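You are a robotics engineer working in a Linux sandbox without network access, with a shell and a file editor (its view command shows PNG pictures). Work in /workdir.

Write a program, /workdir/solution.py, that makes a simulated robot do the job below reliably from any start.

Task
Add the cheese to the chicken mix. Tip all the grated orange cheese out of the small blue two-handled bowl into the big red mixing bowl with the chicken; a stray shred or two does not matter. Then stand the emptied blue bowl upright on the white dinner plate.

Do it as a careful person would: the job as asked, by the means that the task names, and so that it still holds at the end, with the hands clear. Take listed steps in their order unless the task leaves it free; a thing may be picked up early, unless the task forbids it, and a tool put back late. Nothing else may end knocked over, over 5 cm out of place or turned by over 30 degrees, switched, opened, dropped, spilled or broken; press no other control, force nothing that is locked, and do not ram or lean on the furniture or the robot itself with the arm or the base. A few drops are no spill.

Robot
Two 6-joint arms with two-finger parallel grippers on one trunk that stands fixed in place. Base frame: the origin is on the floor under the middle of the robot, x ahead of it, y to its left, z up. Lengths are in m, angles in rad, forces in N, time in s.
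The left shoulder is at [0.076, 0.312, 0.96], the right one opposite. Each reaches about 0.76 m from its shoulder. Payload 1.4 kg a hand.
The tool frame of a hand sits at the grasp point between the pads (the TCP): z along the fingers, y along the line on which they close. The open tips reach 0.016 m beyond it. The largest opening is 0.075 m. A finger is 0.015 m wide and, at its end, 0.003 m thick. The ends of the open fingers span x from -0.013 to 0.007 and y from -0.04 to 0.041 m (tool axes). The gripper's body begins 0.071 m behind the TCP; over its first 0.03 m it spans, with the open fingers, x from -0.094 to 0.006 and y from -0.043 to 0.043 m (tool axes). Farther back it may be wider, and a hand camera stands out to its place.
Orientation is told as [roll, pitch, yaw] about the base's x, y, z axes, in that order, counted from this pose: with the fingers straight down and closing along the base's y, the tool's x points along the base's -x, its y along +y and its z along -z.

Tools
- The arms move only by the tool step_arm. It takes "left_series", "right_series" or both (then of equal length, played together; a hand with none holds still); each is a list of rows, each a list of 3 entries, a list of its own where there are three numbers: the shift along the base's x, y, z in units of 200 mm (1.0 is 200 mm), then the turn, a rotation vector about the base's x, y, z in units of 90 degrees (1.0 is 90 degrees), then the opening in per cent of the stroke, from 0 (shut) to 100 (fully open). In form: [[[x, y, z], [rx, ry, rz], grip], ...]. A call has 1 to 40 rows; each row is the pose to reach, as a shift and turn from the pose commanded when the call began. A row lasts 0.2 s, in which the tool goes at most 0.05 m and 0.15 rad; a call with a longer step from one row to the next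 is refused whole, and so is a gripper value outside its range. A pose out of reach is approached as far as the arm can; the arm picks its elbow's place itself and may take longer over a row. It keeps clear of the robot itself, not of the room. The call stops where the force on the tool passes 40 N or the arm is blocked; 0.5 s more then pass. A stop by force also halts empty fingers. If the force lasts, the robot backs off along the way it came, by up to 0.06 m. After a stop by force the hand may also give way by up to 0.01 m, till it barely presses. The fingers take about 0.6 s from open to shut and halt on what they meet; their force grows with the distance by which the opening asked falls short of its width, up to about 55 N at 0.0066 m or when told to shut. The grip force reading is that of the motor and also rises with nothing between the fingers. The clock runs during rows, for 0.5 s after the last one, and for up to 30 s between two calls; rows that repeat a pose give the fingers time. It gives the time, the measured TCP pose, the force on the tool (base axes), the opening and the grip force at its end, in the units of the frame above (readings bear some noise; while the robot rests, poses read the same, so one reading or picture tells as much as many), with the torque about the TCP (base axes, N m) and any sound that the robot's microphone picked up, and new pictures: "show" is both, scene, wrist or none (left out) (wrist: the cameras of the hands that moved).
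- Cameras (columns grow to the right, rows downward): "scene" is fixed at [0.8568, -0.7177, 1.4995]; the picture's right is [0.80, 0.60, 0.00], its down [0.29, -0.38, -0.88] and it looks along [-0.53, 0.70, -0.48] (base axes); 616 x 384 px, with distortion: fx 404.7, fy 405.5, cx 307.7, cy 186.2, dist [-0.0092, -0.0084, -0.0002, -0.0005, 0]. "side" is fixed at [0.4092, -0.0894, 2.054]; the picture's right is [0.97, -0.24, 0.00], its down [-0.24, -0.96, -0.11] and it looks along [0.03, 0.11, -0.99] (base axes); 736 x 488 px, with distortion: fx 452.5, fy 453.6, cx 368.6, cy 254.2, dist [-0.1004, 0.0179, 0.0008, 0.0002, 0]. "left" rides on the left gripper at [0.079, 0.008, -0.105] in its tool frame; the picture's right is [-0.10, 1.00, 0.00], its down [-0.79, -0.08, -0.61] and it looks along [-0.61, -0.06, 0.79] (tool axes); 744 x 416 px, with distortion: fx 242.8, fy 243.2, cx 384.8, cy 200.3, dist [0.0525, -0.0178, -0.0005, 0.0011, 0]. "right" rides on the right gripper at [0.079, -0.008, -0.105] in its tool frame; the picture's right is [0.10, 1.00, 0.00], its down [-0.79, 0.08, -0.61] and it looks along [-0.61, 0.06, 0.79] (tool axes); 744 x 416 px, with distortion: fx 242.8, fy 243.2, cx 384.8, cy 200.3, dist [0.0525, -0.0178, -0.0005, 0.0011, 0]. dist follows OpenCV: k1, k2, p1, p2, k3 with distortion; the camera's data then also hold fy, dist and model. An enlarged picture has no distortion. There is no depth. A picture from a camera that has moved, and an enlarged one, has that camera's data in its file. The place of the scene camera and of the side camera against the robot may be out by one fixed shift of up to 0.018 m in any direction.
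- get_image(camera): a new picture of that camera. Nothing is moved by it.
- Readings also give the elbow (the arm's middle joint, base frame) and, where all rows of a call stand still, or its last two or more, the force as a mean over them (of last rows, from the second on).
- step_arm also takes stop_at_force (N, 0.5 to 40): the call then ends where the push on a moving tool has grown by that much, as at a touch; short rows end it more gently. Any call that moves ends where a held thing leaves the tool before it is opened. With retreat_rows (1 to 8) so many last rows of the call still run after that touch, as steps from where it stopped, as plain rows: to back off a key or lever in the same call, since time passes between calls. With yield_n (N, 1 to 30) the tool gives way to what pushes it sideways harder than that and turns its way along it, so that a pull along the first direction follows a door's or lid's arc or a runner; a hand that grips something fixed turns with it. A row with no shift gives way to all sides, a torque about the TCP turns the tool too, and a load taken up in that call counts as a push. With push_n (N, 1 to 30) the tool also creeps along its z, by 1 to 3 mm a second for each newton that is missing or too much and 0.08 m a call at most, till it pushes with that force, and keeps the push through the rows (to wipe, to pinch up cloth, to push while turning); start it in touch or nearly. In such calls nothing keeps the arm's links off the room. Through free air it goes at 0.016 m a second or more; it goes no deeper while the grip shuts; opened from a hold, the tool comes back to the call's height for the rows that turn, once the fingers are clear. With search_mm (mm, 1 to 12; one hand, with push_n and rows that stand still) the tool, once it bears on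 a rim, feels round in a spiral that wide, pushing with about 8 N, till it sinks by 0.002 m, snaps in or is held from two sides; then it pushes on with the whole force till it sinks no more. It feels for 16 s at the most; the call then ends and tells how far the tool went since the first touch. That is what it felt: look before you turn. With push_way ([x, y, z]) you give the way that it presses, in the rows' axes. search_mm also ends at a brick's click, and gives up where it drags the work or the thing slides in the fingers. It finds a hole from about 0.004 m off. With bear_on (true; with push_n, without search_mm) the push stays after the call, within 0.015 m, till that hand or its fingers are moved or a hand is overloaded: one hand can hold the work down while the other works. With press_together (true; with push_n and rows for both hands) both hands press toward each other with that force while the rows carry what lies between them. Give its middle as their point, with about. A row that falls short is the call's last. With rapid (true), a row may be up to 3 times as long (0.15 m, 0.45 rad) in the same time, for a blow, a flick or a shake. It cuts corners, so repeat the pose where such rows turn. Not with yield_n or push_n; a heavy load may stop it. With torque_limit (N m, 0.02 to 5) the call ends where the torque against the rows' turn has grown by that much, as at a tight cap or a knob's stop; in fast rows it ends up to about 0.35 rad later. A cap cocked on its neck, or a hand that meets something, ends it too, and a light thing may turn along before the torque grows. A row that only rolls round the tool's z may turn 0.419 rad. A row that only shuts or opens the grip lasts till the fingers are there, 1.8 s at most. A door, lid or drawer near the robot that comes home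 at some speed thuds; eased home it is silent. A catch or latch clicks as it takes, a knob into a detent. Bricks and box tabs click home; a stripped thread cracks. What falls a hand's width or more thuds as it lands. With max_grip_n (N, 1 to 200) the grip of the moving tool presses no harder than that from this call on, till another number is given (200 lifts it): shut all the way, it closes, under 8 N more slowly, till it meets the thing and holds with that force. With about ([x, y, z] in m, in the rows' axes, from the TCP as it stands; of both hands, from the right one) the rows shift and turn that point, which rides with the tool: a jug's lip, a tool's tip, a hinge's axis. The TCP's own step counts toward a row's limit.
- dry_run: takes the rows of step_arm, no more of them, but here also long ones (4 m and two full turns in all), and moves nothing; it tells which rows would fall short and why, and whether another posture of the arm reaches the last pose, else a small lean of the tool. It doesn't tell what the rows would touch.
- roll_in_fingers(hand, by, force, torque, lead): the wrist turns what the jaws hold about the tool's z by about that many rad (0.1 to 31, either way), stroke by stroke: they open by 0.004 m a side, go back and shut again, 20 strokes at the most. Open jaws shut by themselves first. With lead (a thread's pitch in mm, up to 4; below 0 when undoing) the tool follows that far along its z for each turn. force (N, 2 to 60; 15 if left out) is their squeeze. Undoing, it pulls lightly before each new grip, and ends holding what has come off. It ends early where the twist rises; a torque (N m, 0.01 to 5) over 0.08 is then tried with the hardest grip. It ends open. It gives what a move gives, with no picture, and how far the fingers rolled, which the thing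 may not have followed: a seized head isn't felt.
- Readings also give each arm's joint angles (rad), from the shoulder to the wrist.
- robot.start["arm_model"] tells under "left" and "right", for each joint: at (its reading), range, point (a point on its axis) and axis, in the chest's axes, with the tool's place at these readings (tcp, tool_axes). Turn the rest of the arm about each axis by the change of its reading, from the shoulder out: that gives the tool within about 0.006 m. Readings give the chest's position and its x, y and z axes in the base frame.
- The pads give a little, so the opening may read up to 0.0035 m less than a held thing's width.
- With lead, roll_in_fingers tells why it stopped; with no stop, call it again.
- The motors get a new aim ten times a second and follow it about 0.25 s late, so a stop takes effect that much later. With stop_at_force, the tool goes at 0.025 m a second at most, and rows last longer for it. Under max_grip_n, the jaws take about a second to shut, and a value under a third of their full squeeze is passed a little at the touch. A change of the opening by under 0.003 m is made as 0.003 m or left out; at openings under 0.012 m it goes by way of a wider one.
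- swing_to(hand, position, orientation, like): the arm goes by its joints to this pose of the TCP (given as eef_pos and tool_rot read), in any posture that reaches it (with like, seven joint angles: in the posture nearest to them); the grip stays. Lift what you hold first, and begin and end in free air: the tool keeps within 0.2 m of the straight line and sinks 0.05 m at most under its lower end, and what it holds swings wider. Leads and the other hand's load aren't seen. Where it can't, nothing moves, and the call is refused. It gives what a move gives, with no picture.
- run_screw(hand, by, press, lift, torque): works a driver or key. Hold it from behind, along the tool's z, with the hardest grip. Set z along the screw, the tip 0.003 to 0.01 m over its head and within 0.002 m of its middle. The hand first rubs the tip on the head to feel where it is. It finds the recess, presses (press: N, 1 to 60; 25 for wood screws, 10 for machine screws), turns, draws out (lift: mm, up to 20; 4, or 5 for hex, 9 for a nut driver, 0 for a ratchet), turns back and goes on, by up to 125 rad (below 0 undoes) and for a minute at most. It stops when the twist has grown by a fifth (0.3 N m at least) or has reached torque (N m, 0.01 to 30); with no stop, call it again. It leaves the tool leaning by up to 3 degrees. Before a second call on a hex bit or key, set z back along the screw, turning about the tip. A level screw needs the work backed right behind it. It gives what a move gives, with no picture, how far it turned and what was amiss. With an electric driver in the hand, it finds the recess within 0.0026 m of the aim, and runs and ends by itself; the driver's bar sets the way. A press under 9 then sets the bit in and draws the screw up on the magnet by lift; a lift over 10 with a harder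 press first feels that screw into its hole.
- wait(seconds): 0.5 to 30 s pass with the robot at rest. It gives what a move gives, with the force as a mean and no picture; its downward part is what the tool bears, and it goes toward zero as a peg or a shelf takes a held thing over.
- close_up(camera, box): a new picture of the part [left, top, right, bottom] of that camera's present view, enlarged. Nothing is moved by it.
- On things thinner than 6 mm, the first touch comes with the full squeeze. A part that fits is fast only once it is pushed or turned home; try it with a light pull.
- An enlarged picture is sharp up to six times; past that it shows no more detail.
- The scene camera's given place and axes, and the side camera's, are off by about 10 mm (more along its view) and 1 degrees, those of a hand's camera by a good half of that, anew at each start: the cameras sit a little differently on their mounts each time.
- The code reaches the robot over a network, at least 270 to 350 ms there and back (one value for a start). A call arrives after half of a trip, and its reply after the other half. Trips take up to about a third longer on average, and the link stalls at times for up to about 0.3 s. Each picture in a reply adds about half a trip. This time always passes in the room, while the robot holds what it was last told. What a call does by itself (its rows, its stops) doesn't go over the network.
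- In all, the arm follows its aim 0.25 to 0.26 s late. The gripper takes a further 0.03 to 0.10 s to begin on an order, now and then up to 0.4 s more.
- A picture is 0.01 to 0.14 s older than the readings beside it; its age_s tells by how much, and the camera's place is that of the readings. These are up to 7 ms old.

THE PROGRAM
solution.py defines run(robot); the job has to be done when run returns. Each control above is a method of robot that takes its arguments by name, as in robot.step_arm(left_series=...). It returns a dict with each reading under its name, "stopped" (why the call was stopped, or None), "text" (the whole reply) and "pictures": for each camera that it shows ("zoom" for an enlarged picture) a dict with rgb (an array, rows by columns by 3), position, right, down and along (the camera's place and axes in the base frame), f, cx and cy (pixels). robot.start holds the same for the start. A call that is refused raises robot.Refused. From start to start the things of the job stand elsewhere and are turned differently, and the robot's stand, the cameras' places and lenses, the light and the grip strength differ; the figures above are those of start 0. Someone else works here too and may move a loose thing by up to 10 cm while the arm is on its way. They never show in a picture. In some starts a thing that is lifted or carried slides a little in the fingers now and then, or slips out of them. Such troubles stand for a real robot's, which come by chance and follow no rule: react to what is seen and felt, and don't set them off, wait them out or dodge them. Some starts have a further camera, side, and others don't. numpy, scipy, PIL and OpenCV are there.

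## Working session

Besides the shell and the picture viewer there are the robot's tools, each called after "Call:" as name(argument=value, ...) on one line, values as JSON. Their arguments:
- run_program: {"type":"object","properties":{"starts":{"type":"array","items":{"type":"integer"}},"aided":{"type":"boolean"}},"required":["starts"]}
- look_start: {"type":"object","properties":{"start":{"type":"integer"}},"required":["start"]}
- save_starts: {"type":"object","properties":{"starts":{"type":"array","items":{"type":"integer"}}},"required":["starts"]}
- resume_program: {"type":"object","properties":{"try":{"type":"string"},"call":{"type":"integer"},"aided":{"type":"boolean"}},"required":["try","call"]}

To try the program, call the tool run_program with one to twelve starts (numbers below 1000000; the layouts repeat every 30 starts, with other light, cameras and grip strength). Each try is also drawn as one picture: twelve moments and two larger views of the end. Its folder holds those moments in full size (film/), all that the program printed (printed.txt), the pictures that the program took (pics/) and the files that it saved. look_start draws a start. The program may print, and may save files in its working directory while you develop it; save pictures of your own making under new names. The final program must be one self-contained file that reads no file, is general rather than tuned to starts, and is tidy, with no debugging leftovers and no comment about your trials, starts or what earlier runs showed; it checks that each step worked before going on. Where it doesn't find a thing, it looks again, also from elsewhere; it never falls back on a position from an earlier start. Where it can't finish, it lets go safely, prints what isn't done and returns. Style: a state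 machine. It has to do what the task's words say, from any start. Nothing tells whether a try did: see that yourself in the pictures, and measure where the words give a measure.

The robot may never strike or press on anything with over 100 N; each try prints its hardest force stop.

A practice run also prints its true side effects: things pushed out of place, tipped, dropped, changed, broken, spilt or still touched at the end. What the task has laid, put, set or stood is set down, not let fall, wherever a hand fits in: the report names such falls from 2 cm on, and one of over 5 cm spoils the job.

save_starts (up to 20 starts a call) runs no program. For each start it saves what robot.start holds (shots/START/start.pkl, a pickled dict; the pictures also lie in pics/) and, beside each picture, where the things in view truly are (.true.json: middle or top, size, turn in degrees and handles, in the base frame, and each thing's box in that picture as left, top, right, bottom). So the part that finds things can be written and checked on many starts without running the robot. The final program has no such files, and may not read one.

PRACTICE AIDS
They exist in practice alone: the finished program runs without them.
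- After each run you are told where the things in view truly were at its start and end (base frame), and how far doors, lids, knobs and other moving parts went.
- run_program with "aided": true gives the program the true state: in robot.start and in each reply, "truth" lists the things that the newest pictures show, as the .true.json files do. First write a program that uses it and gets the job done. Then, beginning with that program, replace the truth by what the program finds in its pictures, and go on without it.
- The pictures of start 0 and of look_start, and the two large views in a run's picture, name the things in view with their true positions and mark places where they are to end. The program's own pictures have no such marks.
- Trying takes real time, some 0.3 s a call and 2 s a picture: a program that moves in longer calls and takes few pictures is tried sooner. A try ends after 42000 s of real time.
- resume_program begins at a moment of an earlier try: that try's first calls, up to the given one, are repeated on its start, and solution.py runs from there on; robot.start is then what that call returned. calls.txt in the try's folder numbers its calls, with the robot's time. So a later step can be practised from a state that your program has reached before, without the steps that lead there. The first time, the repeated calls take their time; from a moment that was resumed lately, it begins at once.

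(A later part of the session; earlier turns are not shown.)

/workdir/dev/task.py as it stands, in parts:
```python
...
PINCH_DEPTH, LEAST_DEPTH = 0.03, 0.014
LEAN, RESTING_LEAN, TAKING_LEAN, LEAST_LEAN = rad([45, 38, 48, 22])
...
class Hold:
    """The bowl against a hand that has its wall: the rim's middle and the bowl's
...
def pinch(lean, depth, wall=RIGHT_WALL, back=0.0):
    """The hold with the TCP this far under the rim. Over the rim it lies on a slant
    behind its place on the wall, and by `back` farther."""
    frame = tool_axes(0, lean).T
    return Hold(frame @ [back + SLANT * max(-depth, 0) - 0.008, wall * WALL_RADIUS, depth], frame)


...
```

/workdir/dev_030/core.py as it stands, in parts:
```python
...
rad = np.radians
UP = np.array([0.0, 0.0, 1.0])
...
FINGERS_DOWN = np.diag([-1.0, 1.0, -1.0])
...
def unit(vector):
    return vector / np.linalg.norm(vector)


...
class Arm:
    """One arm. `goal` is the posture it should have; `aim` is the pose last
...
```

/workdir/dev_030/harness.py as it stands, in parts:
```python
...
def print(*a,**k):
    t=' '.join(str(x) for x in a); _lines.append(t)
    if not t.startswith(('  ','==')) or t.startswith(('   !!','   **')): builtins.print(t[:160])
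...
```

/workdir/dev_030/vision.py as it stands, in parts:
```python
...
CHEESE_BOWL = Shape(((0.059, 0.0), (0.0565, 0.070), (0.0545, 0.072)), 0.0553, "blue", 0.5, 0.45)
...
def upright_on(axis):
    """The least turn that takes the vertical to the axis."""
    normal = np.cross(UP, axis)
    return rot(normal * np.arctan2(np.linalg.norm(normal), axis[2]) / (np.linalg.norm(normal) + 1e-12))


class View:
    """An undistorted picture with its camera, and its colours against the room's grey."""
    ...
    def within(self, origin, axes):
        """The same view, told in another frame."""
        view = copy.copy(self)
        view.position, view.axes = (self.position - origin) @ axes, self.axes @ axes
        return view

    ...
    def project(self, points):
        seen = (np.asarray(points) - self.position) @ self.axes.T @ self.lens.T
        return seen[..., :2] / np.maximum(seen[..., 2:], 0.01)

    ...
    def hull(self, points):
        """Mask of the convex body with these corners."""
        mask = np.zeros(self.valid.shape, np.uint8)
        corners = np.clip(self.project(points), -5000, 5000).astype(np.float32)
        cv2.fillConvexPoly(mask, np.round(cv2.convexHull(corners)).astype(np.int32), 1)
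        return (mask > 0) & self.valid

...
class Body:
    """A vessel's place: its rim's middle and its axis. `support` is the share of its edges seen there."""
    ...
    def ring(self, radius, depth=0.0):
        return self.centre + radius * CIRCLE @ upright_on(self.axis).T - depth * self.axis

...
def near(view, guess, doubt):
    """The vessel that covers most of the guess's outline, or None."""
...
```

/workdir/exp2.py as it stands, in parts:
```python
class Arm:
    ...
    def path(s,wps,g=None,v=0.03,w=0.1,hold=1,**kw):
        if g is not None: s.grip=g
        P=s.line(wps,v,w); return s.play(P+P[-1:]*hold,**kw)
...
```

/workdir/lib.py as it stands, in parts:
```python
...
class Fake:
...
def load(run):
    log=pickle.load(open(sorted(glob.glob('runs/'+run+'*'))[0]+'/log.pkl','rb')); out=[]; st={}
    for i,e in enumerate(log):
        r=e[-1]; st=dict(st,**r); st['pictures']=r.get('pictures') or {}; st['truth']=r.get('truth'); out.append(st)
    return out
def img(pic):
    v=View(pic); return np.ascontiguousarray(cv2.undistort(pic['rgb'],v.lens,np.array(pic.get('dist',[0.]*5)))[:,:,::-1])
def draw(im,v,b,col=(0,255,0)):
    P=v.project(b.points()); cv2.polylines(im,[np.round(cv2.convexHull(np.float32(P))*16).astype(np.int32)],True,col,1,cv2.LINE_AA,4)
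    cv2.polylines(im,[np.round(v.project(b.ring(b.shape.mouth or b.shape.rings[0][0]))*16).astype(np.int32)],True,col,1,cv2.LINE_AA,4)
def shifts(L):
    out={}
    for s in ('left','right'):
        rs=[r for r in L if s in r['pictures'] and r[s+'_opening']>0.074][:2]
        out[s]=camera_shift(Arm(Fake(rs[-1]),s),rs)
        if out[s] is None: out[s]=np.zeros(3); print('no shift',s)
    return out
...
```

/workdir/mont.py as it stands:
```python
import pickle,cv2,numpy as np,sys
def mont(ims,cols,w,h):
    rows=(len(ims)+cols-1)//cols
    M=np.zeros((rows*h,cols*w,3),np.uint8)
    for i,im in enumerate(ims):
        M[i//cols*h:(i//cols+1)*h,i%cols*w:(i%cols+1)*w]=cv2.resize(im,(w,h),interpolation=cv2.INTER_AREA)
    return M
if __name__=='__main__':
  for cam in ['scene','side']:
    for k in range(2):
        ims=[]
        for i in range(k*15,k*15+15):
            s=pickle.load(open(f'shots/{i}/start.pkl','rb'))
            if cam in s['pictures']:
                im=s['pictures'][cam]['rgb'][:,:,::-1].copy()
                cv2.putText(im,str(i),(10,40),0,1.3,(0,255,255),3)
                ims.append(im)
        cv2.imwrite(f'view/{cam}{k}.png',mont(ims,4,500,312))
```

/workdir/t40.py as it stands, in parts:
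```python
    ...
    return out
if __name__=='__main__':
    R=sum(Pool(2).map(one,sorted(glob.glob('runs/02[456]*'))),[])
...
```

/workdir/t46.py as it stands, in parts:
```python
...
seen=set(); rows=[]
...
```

View /workdir/view/t49.png

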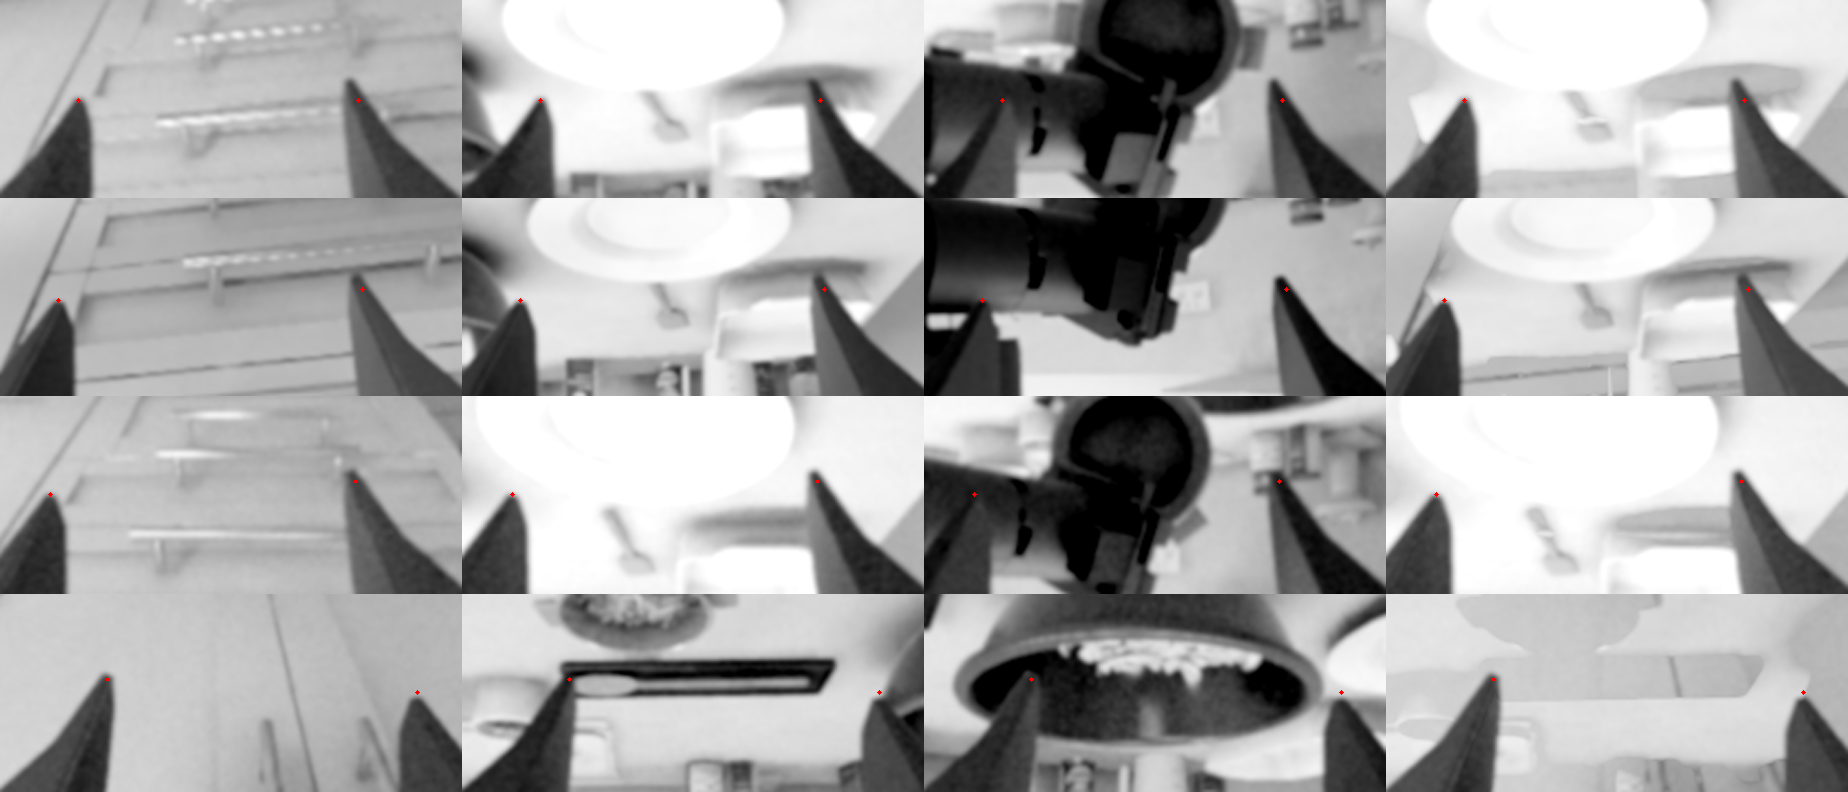

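```bash
cd /workdir; cat > t50.py <<'E'
from lib import *
import os
D=[]; seen=set()
for d in sorted(glob.glob('runs/0[1-3]*'))[::-1]:
    st=d.split('start')[1]
    if st in seen or not os.path.exists(d+'/log.pkl') or not os.path.exists(d+'/detail.txt'): continue
    L=load(d[5:])
    if L[0]['time_s']>0: continue
    seen.add(st)
    for s in ('left','right'):
        rs=[{k:v for k,v in r.items() if k!='truth'} for r in L if s in r['pictures'] and r[s+'_opening']>0.074][:2]
        if len(rs)==2:
            for r in rs: r['pictures']={s:r['pictures'][s]}
            D.append((st,s,rs))
for d in sorted(glob.glob('runs/0[23]*'))[::-1]:
    st=d.split('start')[1]
    if st in seen or os.path.exists(d+'/log.pkl'): continue
    for s in ('left','right'):
        fs=sorted(glob.glob(d+'/pics/*_'+s+'.png'))[:2]
        if len(fs)<2: continue
        seen.add(st); rs=[]
        for f in fs:
            p=json.load(open(f[:-3]+'json')); p['rgb']=cv2.imread(f)[:,:,::-1].copy(); rs.append({'pictures':{s:p}})
        # tool pose from the camera's nominal mount
        ref=next(x for x in D if x[1]==s)[2][1]; a=Arm(Fake(ref),s); v=View(ref['pictures'][s]); P,R=a.pose
        w=View(rs[1]['pictures'][s]); R2=w.axes.T@v.axes@R; P2=w.position-R2@(R.T@(v.position-P))
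        rs[1].update({s+'_eef_pos':list(P2),s+'_tool_rot':list(Rotation.from_matrix(R2@FINGERS_DOWN).as_euler('xyz')),s+'_opening':0.0752})
        D.append((st,s,rs))
pickle.dump(D,open('cset.pkl','wb')); print(len(D))
E
python t50.py
cat > t51.py <<'E'
from lib import *
D=pickle.load(open('cset.pkl','rb'))
def cs(arm, replies):
    tips = np.array([[0.006, side * (arm.opening / 2 + 0.002), 0.016] for side in (-1, 1)])
    position, axes = arm.pose
    views = [View(reply["pictures"][arm.side]) for reply in replies]
    view, light = views[-1], np.minimum(np.max([each.light for each in views], axis=0), -0.2)
    expected = view.project(position + tips @ axes.T)
    across = unit(expected[1] - expected[0]); down=np.array([-across[1], across[0]])
    found = []; fine=[]
    for side, pixel in zip((-1, 1), expected):
        wedge = np.array([[-2, 0], [-5, 16], [-5, 28], [21, 28], [2, 0]]) @ [side * across, down]
        finger = np.zeros((81, 81), np.uint8)
        cv2.fillPoly(finger, [np.round(wedge + 40).astype(np.int32)], 1)
        around = cv2.dilate(finger, np.ones((7, 7))) - finger
        finger[62:] = around[62:] = 0
        kernel = np.float32(around / around.sum() - finger / finger.sum())
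        corner = np.round(pixel).astype(int) - 32
        match = cv2.filter2D(light, -1, kernel)[corner[1]:corner[1] + 65, corner[0]:corner[0] + 65]
        q=corner + cv2.minMaxLoc(match)[3]; found.append(q)
        corner=q-16; patch=light[corner[1]:corner[1]+33,corner[0]:corner[0]+33]
        labels=cv2.connectedComponents(np.uint8(patch<(patch[26,16]-0.2)/2))[1]
        px=np.argwhere(labels==labels[26,16])[:,::-1]
        fine.append(corner+px[px@down<(px@down).min()+2].mean(axis=0))
    return [(least_squares(lambda shift: (view.project(position + (tips - shift) @ axes.T) - f).ravel(), np.zeros(3)),np.array(f)) for f in (found,fine)],light
if __name__=='__main__':
  rows=[];ims=[]
  for st,s,rs in D:
    o,light=cs(Arm(Fake(rs[1]),s),rs)
    rows.append([np.abs(f.fun).max() for f,_ in o]+list(o[0][0].x*1000)+list(o[1][0].x*1000)+[s=='left'])
    if rows[-1][1]>1.5 or rows[-1][0]>2.8:
        print(st,s,np.round(rows[-1],1))
        g=cv2.cvtColor(np.uint8(np.clip((light+1.6)/2*255,0,255)),cv2.COLOR_GRAY2BGR)[140:230,280:490]
        g=cv2.resize(g,None,fx=2.2,fy=2.2,interpolation=cv2.INTER_CUBIC)
        for (_,F),c in zip(o,((0,0,255),(0,255,0))):
            for q in F: cv2.circle(g,tuple(np.round((q+0.5-[280,140])*2.2).astype(int)),2,c,-1)
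        cv2.putText(g,st+s,(200,30),0,0.7,(255,0,0),2); ims.append(g)
  cv2.imwrite('view/t51.png',mont(ims[:24],4,462,198))
  R=np.array(rows); print(np.percentile(R[:,:2],[50,90,99,100],axis=0)); 
  for k in (0,1): print(R[R[:,-1]==k].mean(0),R[R[:,-1]==k].std(0),(R[:,5:8]-R[:,2:5])[R[:,-1]==k].std(0))
E
python t51.py
```

```text
182
171 left [ 5.3  0.2 11.4  6.  -4.5 11.2  7.1 -7.8  1. ]
38 left [3.1 3.4 3.9 4.9 5.2 0.6 4.6 6.5 1. ]
118 left [ 0.3  4.5  2.  -2.8 -1.1 -1.6 -3.8  0.9  1. ]
34 right [ 2.9  0.7 -0.2 -7.9  6.9  0.1 -8.3  8.4  0. ]
27 left [ 3.1  0.4 -3.5  2.7  9.7 -3.1  3.5  9.2  1. ]
23 right [ 0.4  3.1  4.9  2.7 -8.   3.9  2.5 -8.5  0. ]
123 right [  0.2   6.4   7.1  -1.8  -7.5  10.    0.  -18.5   0. ]
[[0.9561 0.3941]
 [1.968  1.0321]
 [3.1037 3.5794]
 [5.3068 6.4317]]
[ 1.1303  0.5059  0.4326  0.2624  0.2272  1.0273 -0.0276  0.7079  0.    ] [0.6628 0.7427 4.8273 3.1701 5.5981 4.683  3.1886 6.1485 0.    ] [0.4395 0.2652 1.3418]
[ 0.9688  0.5416  0.5086  0.2921 -0.0286  1.0085  0.7363  0.0082  1.    ] [0.8412 0.6332 4.7817 3.3137 5.32   4.6074 3.3693 5.7544 0.    ] [0.6661 0.2672 1.0391]
```

View /workdir/view/t51.png

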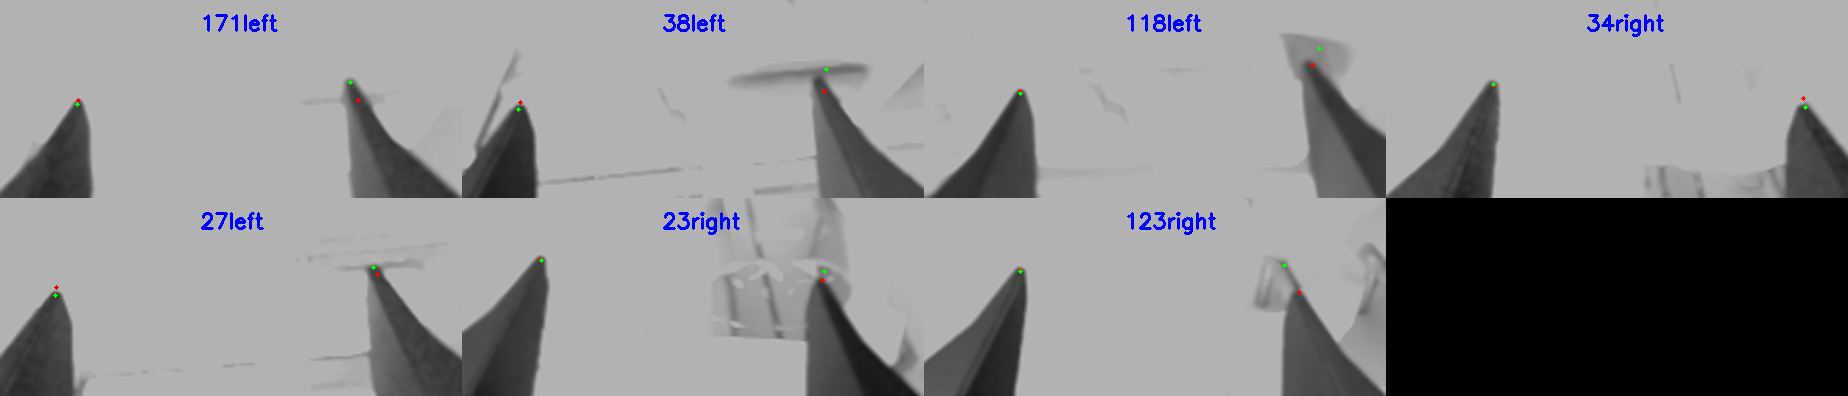

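```bash
cd /workdir; cat > t52.py <<'E'
from lib import *
exec(open('dev/task.py').read())
L=load('033_start171'); r=L[70]; a=Arm(Fake(r),'left'); P,R=a.pose
ims=[]
for sh in (np.zeros(3),np.array([11.2,7.1,-7.8])/1000):
  for n in ('083','115'):
    pic=dict(r['pictures']['left'],rgb=cv2.imread(f'runs/032_start171/pics/{n}_left.png')[:,:,::-1].copy())
    v=View(pic,R@sh); hold=pinch(TAKING_LEAN,PINCH_DEPTH)
    guess = Body(CHEESE_BOWL, hold.centre @ hold.frame, UP); w=v.within(P,R@hold.frame)
    seen = near(w, guess, np.array([0.01, 0.002, 0.01, 0.12, 0.025]))
    h=Hold(hold.frame @ seen.centre, hold.frame @ upright_on(seen.axis))
    print(n,sh,seen.support,h.depth,np.degrees(h.lean))
    im=img(pic); draw(im,w,guess,(0,0,255)); draw(im,w,seen); ims.append(im)
cv2.imwrite('view/t52.png',mont(ims,2,744,416))
E
python t52.py; grep -n -A14 "hand_over t" runs/026_start53/detail.txt | cut -c1-170 | grep -v "red at"
```

```text
083 [0. 0. 0.] 0.5552680852832823 -0.0028629597742369415 54.30382749583155
115 [0. 0. 0.] 0.3319183455025171 0.03237153439965861 45.686967895980374
083 [ 0.0112  0.0071 -0.0078] 0.560784059982438 -0.007690607452239245 54.36038846029463
115 [ 0.0112  0.0071 -0.0078] 0.3773115043586634 0.029594243081140847 48.57146258297402
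40:== 41 hand_over t 90
41-   43 inspect_hold r c [-4 55 30] depth 30 lean 44 side 1 open 8.0 W 3.8/4.2 err [-3  9  6] tilt 23
42-   46 sight_bowl l blue at [ 265  -36 1135] ax [-23.   6.] sup 0.70 err [ -9 -29  20] miss [ 1  2 -3]
43-   50 sight_bowl l blue at [ 269  -34 1131] ax [-22.   7.] sup 0.58 err [ -6 -27  16] miss [ 1  0 -2]
44-   53 sight_bowl l blue at [ 271  -41 1133] ax [-23.   6.] sup 0.52 err [ -4 -34  18] miss [ 0  0 -2]
45-   60 inspect_hold l c [-5 55  7] depth 7 lean 44 side -0 open 9.8 W -2.6/0.0 err [ -5 -18  17] tilt 25
46-hand_over: the fingers have not got the wall well
47-== 60 recover t 129
48-   60 let_go l W -2.6 miss [ 6 -1  7]
49-== 63 carry_on t 140
50-   64 inspect_hold r c [-4 54 30] depth 30 lean 40 side 2 open 7.7 W 3.4/4.2 err [-1  7  8] tilt 24
51:== 64 hand_over t 141
52-   66 inspect_hold r c [-4 54 30] depth 30 lean 40 side 2 open 7.7 W 3.8/4.2 err [-3  9  6] tilt 23
53-   69 sight_bowl l blue at [ 265  -34 1135] ax [-23.   7.] sup 0.71 err [-10 -28  20] miss [-1  2 -3]
54-   73 sight_bowl l blue at [ 268  -39 1131] ax [-22.   9.] sup 0.58 err [ -6 -36  15] miss [-1  1  0]
55-   78 sight_bowl l blue at [ 272  -43 1128] ax [-25.   9.] sup 0.52 err [ -5 -33  16] miss [ 1 -2  3]
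56-   85 inspect_hold l c [13 54 -6] depth -6 lean 53 side -1 open 8.4 W -6.6/0.0 err [ -5 -38  18] tilt 26
57-hand_over: the fingers have not got the wall well
58-== 85 recover t 180
59-   85 let_go l W -6.6 miss [ 5 -5 13]
60-== 88 carry_on t 191
61-   89 inspect_hold r c [ 0 56 28] depth 28 lean 34 side 2 open 6.6 W 4.2/4.2 err [-1  8  6] tilt 22
62:== 89 hand_over t 192
63-   91 inspect_hold r c [ 0 56 28] depth 28 lean 34 side 2 open 6.6 W 3.3/4.2 err [-3 10  5] tilt 23
64-   94 sight_bowl l blue at [ 264  -35 1137] ax [-23.   5.] sup 0.71 err [ -9 -30  19] miss [ 1  3 -3]
65-   98 sight_bowl l blue at [ 266  -25 1136] ax [-23.   5.] sup 0.65 err [ -8 -20  18] miss [ 0 -1 -1]
66-   101 sight_bowl l blue at [ 268  -23 1136] ax [-23.   5.] sup 0.60 err [ -5 -17  18] miss [ 0  0 -1]
67-   105 inspect_hold l c [-6 53 31] depth 31 lean 48 side 1 open 10.1 W -0.2/0.0 err [ -6 -14  20] tilt 22
68-== 105 withdraw t 225
69-   105 aim_at white at [491 336 945] ax [-2.  1.] sup 0.93 err [  5 -14  10] skew 3.7 stand [ 489  337 1001] [1.   0.09 0.04]
70-   109 let_go r W 0.5 miss [ 2 -5  0]
71-== 112 carry_on t 242
72-   113 inspect_hold l c [-6 53 31] depth 31 lean 48 side 2 open 10.1 W 3.6/4.2 err [ -5 -14  21] tilt 22
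73-== 113 seek_plate t 243
74-   115 inspect_hold l c [-6 55 30] depth 30 lean 49 side 2 open 10.1 W 3.3/4.2 err [6 9 4] tilt 21
75-   115 sighting white at [495 347 953] ax [-3. -1.] sup 0.90 err [ 8 -2 18]
76-   115 aim_at white at [489 356 946] ax [-3. -1.] sup 0.90 err [ 3  6 11] skew 3.7 stand [ 487  355 1002] [0.99 0.13 0.05]
```

View /workdir/view/t52.png

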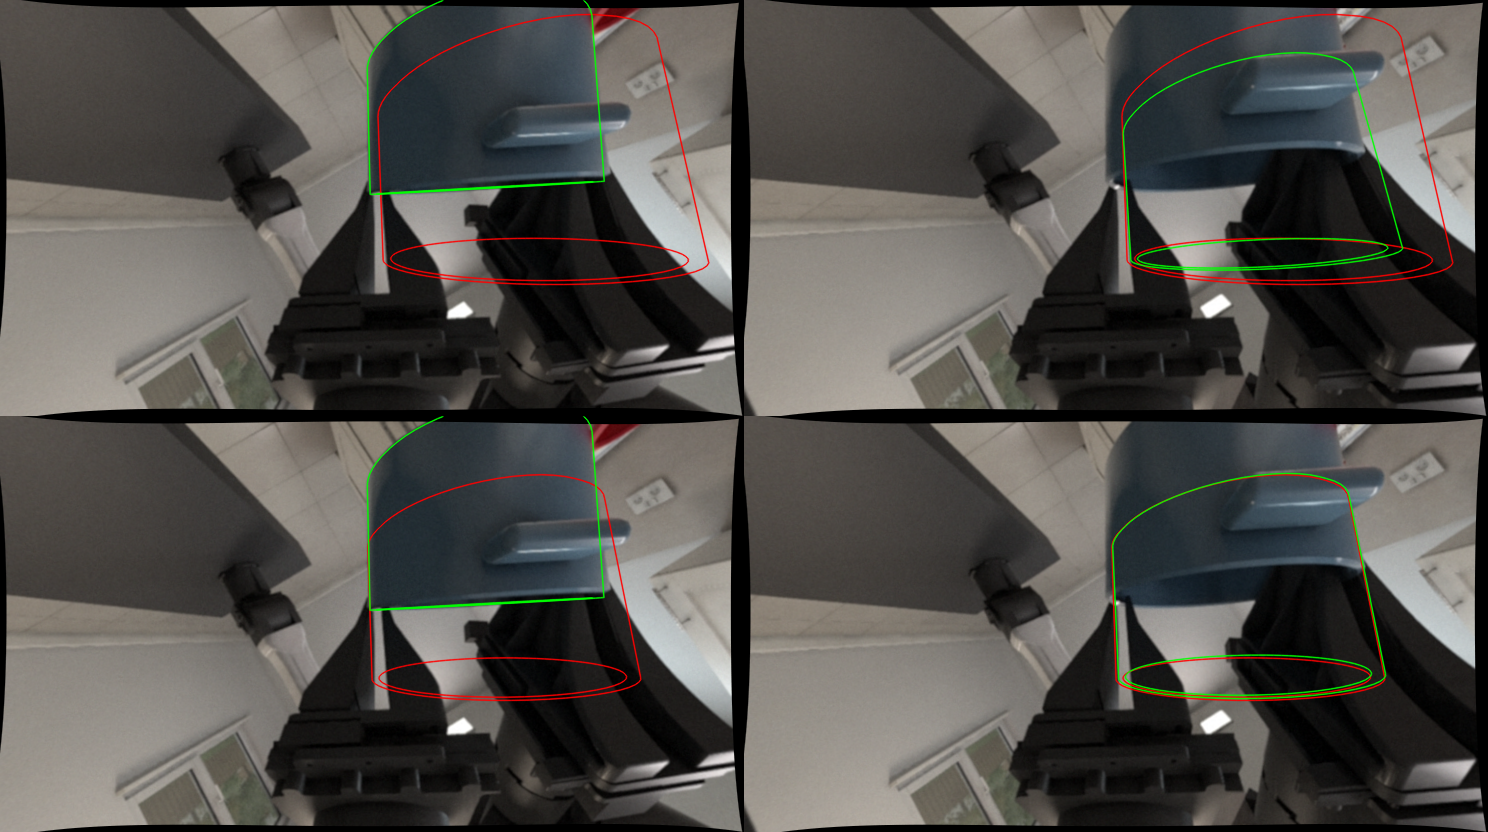

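```bash
cd /workdir; sed -n 72,101p runs/032_start166/calls.txt | tr '\n' ';'; ls runs/032_start166/pics/*.png | tail -12 | xargs -n1 basename | tr '\n' ' '; python - <<'E'
import cv2,glob,numpy as np,json
from mont import mont
fs=sorted(glob.glob('runs/032_start166/pics/*.png'))[-9:]
ims=[]
for f in fs:
    im=cv2.imread(f); cv2.putText(im,f.split('/')[-1],(8,28),0,0.9,(0,255,255),2); ims.append(im)
    j=json.load(open(f[:-3]+'json')); print(f[-12:],j['position'],j['along'])
cv2.imwrite('view/h166.png',mont(ims,3,620,347))
E
```

```text
72 172.7 s step_arm;73 175.7 s step_arm;74 180.8 s step_arm;75 181.9 s step_arm;76 184.9 s step_arm;77 189.2 s step_arm;78 190.2 s step_arm;79 200.8 s step_arm;80 201.9 s step_arm;81 207.7 s step_arm;82 208.8 s step_arm;83 213.5 s step_arm;84 214.6 s step_arm;85 218.2 s step_arm;86 219.5 s step_arm;87 220.7 s step_arm;88 222.0 s step_arm;89 224.7 s step_arm;90 226.6 s step_arm;91 228.4 s step_arm;92 231.9 s step_arm;93 232.9 s swing_to;94 234.6 s step_arm;95 237.8 s step_arm;96 240.8 s step_arm;97 242.5 s step_arm;98 245.5 s step_arm;99 248.0 s step_arm;100 249.1 s step_arm;070_left.png 071_right.png 075_left.png 079_left.png 083_left.png 088_left.png 097_left.png 101_left.png 104_left.png 106_left.png 109_left.png 127_left.png 079_left.png [0.2137, 0.108, 1.1529] [-0.051, -0.9982, 0.0341]
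083_left.png [0.2282, 0.0904, 1.1199] [-0.0436, -0.9985, 0.0342]
088_left.png [0.2454, 0.0871, 1.0912] [-0.0219, -0.9988, 0.0445]
097_left.png [0.2466, 0.0854, 1.092] [-0.0382, -0.9981, 0.048]
101_left.png [0.3205, 0.0797, 1.1665] [0.446, -0.8645, -0.2319]
104_left.png [0.3462, 0.0499, 1.1533] [0.4739, -0.8754, -0.0955]
106_left.png [0.308, 0.3446, 1.1587] [0.961, 0.068, -0.2682]
109_left.png [0.4245, 0.2164, 1.1003] [0.913, -0.0966, -0.3963]
127_left.png [0.1641, 0.3082, 1.1956] [0.9549, -0.0628, -0.2902]
```

View /workdir/view/h166.png

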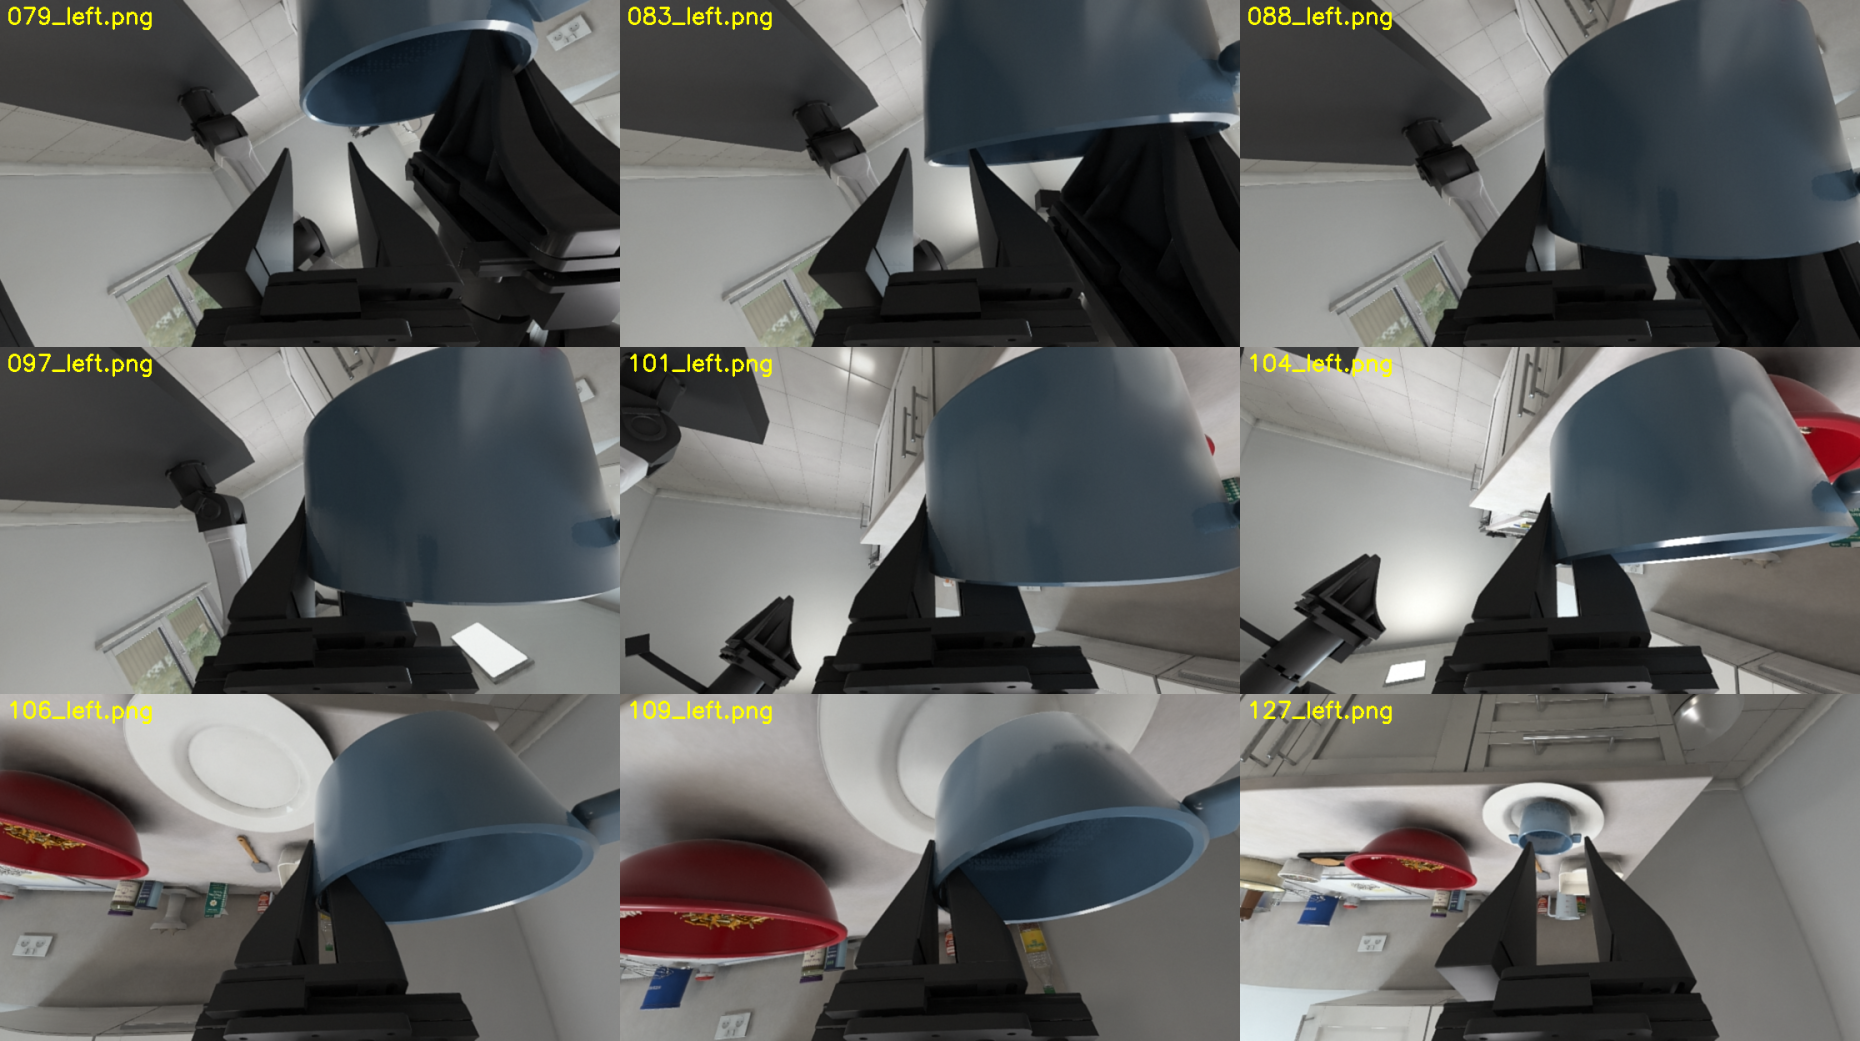

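View /workdir/runs/032_start166/film.png

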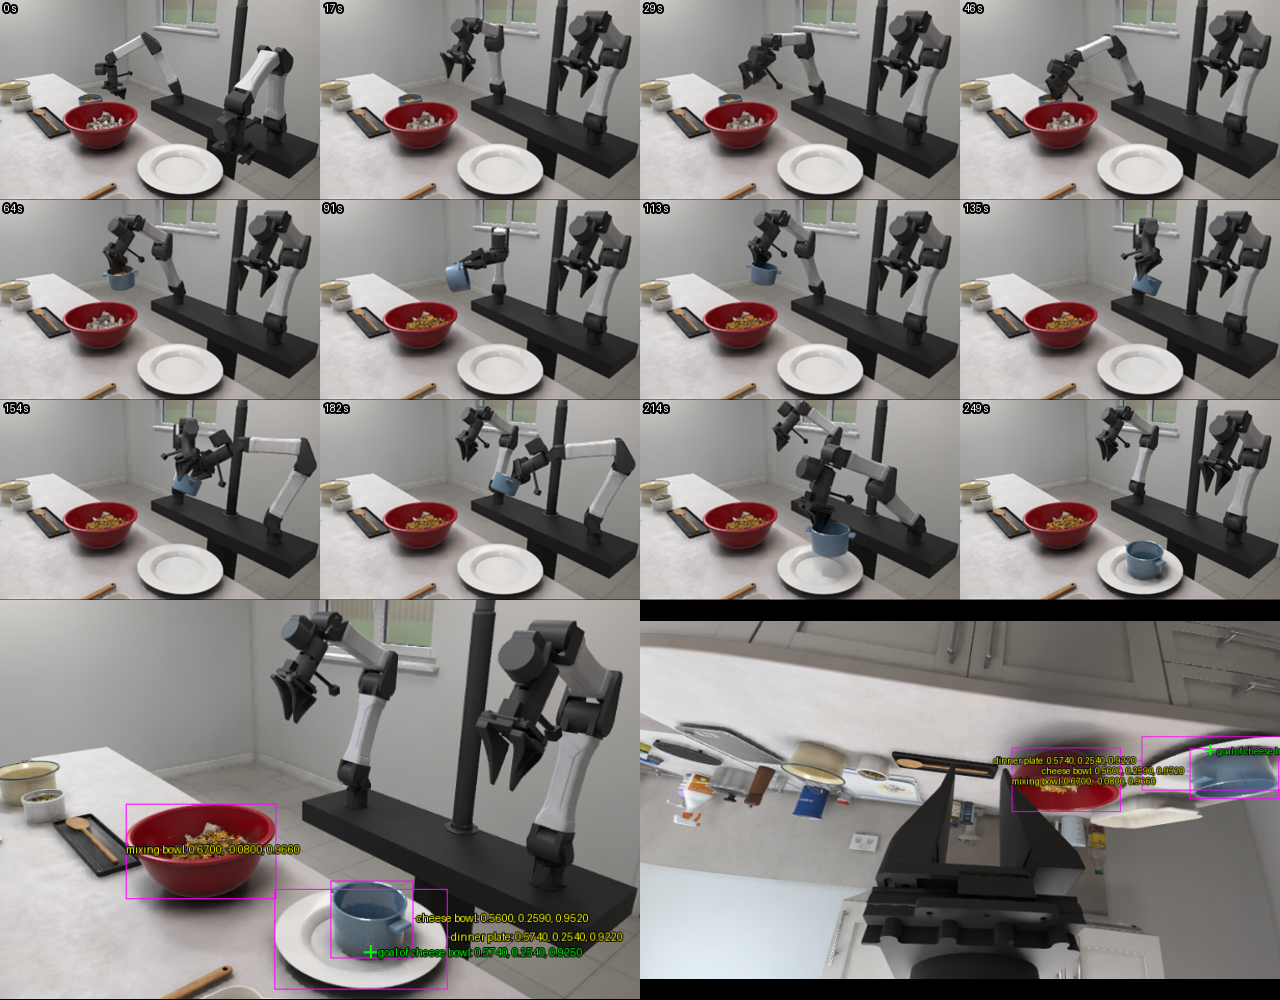

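```bash
cd /workdir; cat > t53.py <<'E'
from lib import *
exec(open('dev/task.py').read())
import os,re
from multiprocessing import Pool
def band(w,b):
    m=w.hull(np.vstack([b.ring(0.059),b.ring(0.059,0.02)]))&~w.hull(b.ring(0.059))
    return np.mean(w.tint['blue'][m]>0.08)
def one(d):
    out=[]
    ls=open(d+'/detail.txt').read().split('\n'); L=load(d[5:])
    if L[0]['time_s']>0: return out
    sh=shifts(L); st=None
    for i,l in enumerate(ls):
        if l.startswith('=='): st=l.split()[2]
        m=re.search(r'(\d+) inspect_hold (\w) .*depth (-?\d+) lean (-?\d+) side \S+ open ([\d.]+)',l)
        if m and st in('pick','hand_over') and 'sight_bowl' in ls[i-1]+ls[i-2]:
            s='left' if m[2]=='l' else 'right'; r=L[int(m[1])]; P,R=Arm(Fake(r),s).pose
            hold=pinch(rad(int(m[4])),PINCH_DEPTH,1 if int(l.split('[')[1].split()[1])>0 else -1)
            w=view(r,s,sh).within(P,R@hold.frame); g=Body(CHEESE_BOWL,hold.centre@hold.frame,UP)
            seen=near(w,g,np.array([0.01,0.002,0.01,0.12,0.025]))
            out.append((d[5:],st,int(m[3]),float(m[5]),round(seen.support,2) if seen else 0,round(band(w,g),2),round(band(w,seen),2) if seen else 0))
    return out
ds=[d for d in sorted(glob.glob('runs/0[2-3]*')) if os.path.exists(d+'/detail.txt')]
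cv2.setNumThreads(1)
R=sum(Pool(4).map(one,ds),[])
print(len(R))
for k in (4,5,6):
    print('by',k)
    for x in sorted(R,key=lambda x:x[k])[:10]: print('  ',x)
L=load('033_start171'); r=L[70]; P,Rr=Arm(Fake(r),'left').pose; hold=pinch(TAKING_LEAN,PINCH_DEPTH)
for n in ('083','115'):
    pic=dict(r['pictures']['left'],rgb=cv2.imread(f'runs/032_start171/pics/{n}_left.png')[:,:,::-1].copy())
    print(n,band(View(pic).within(P,Rr@hold.frame),Body(CHEESE_BOWL,hold.centre@hold.frame,UP)))
E
OMP_NUM_THREADS=1 python t53.py
```

```text
158
by 4
   ('026_start53', 'hand_over', -6, 8.4, 0.39, np.float64(0.26), np.float64(0.91))
   ('026_start53', 'hand_over', 7, 9.8, 0.54, np.float64(0.55), np.float64(0.67))
   ('021_start13', 'pick', 37, 14.2, 0.64, np.float64(0.93), np.float64(0.99))
   ('033_start171', 'hand_over', -5, 5.4, 0.64, np.float64(0.45), np.float64(1.0))
   ('020_start11', 'pick', 30, 9.8, 0.65, np.float64(0.95), np.float64(0.96))
   ('033_start171', 'hand_over', -12, 4.0, 0.65, np.float64(0.31), np.float64(0.99))
   ('024_start45', 'pick', 30, 9.7, 0.68, np.float64(0.97), np.float64(0.98))
   ('026_start45', 'pick', 28, 9.0, 0.68, np.float64(0.95), np.float64(0.98))
   ('024_start44', 'pick', 28, 9.6, 0.69, np.float64(0.91), np.float64(0.96))
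   ('022_start16', 'pick', 31, 9.2, 0.7, np.float64(0.94), np.float64(0.99))
by 5
   ('026_start53', 'hand_over', -6, 8.4, 0.39, np.float64(0.26), np.float64(0.91))
   ('033_start171', 'hand_over', -12, 4.0, 0.65, np.float64(0.31), np.float64(0.99))
   ('033_start171', 'hand_over', -5, 5.4, 0.64, np.float64(0.45), np.float64(1.0))
   ('026_start53', 'hand_over', 7, 9.8, 0.54, np.float64(0.55), np.float64(0.67))
   ('020_start13', 'pick', 28, 8.6, 0.76, np.float64(0.85), np.float64(0.99))
   ('020_start13', 'pick', 30, 8.3, 0.76, np.float64(0.86), np.float64(0.97))
   ('020_start13', 'pick', 31, 8.3, 0.79, np.float64(0.86), np.float64(0.97))
   ('024_start42', 'hand_over', 33, 10.8, 0.74, np.float64(0.86), np.float64(0.97))
   ('029_start118', 'hand_over', 27, 10.6, 0.74, np.float64(0.86), np.float64(0.93))
   ('029_start38', 'pick', 28, 7.9, 0.81, np.float64(0.86), np.float64(0.96))
by 6
   ('026_start53', 'hand_over', 7, 9.8, 0.54, np.float64(0.55), np.float64(0.67))
   ('024_start43', 'pick', 32, 10.7, 0.75, np.float64(0.87), np.float64(0.9))
   ('026_start53', 'hand_over', -6, 8.4, 0.39, np.float64(0.26), np.float64(0.91))
   ('029_start118', 'hand_over', 27, 10.6, 0.74, np.float64(0.86), np.float64(0.93))
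   ('026_start50', 'pick', 34, 10.9, 0.72, np.float64(0.95), np.float64(0.94))
   ('022_start27', 'pick', 32, 9.1, 0.76, np.float64(0.87), np.float64(0.95))
   ('023_start38', 'pick', 35, 10.6, 0.77, np.float64(0.9), np.float64(0.95))
   ('025_start15', 'pick', 26, 11.3, 0.72, np.float64(0.92), np.float64(0.95))
   ('025_start33', 'pick', 31, 9.4, 0.75, np.float64(0.88), np.float64(0.95))
   ('029_start48', 'pick', 26, 10.6, 0.73, np.float64(0.94), np.float64(0.95))
083 0.42089430894308943
115 0.307479674796748
```

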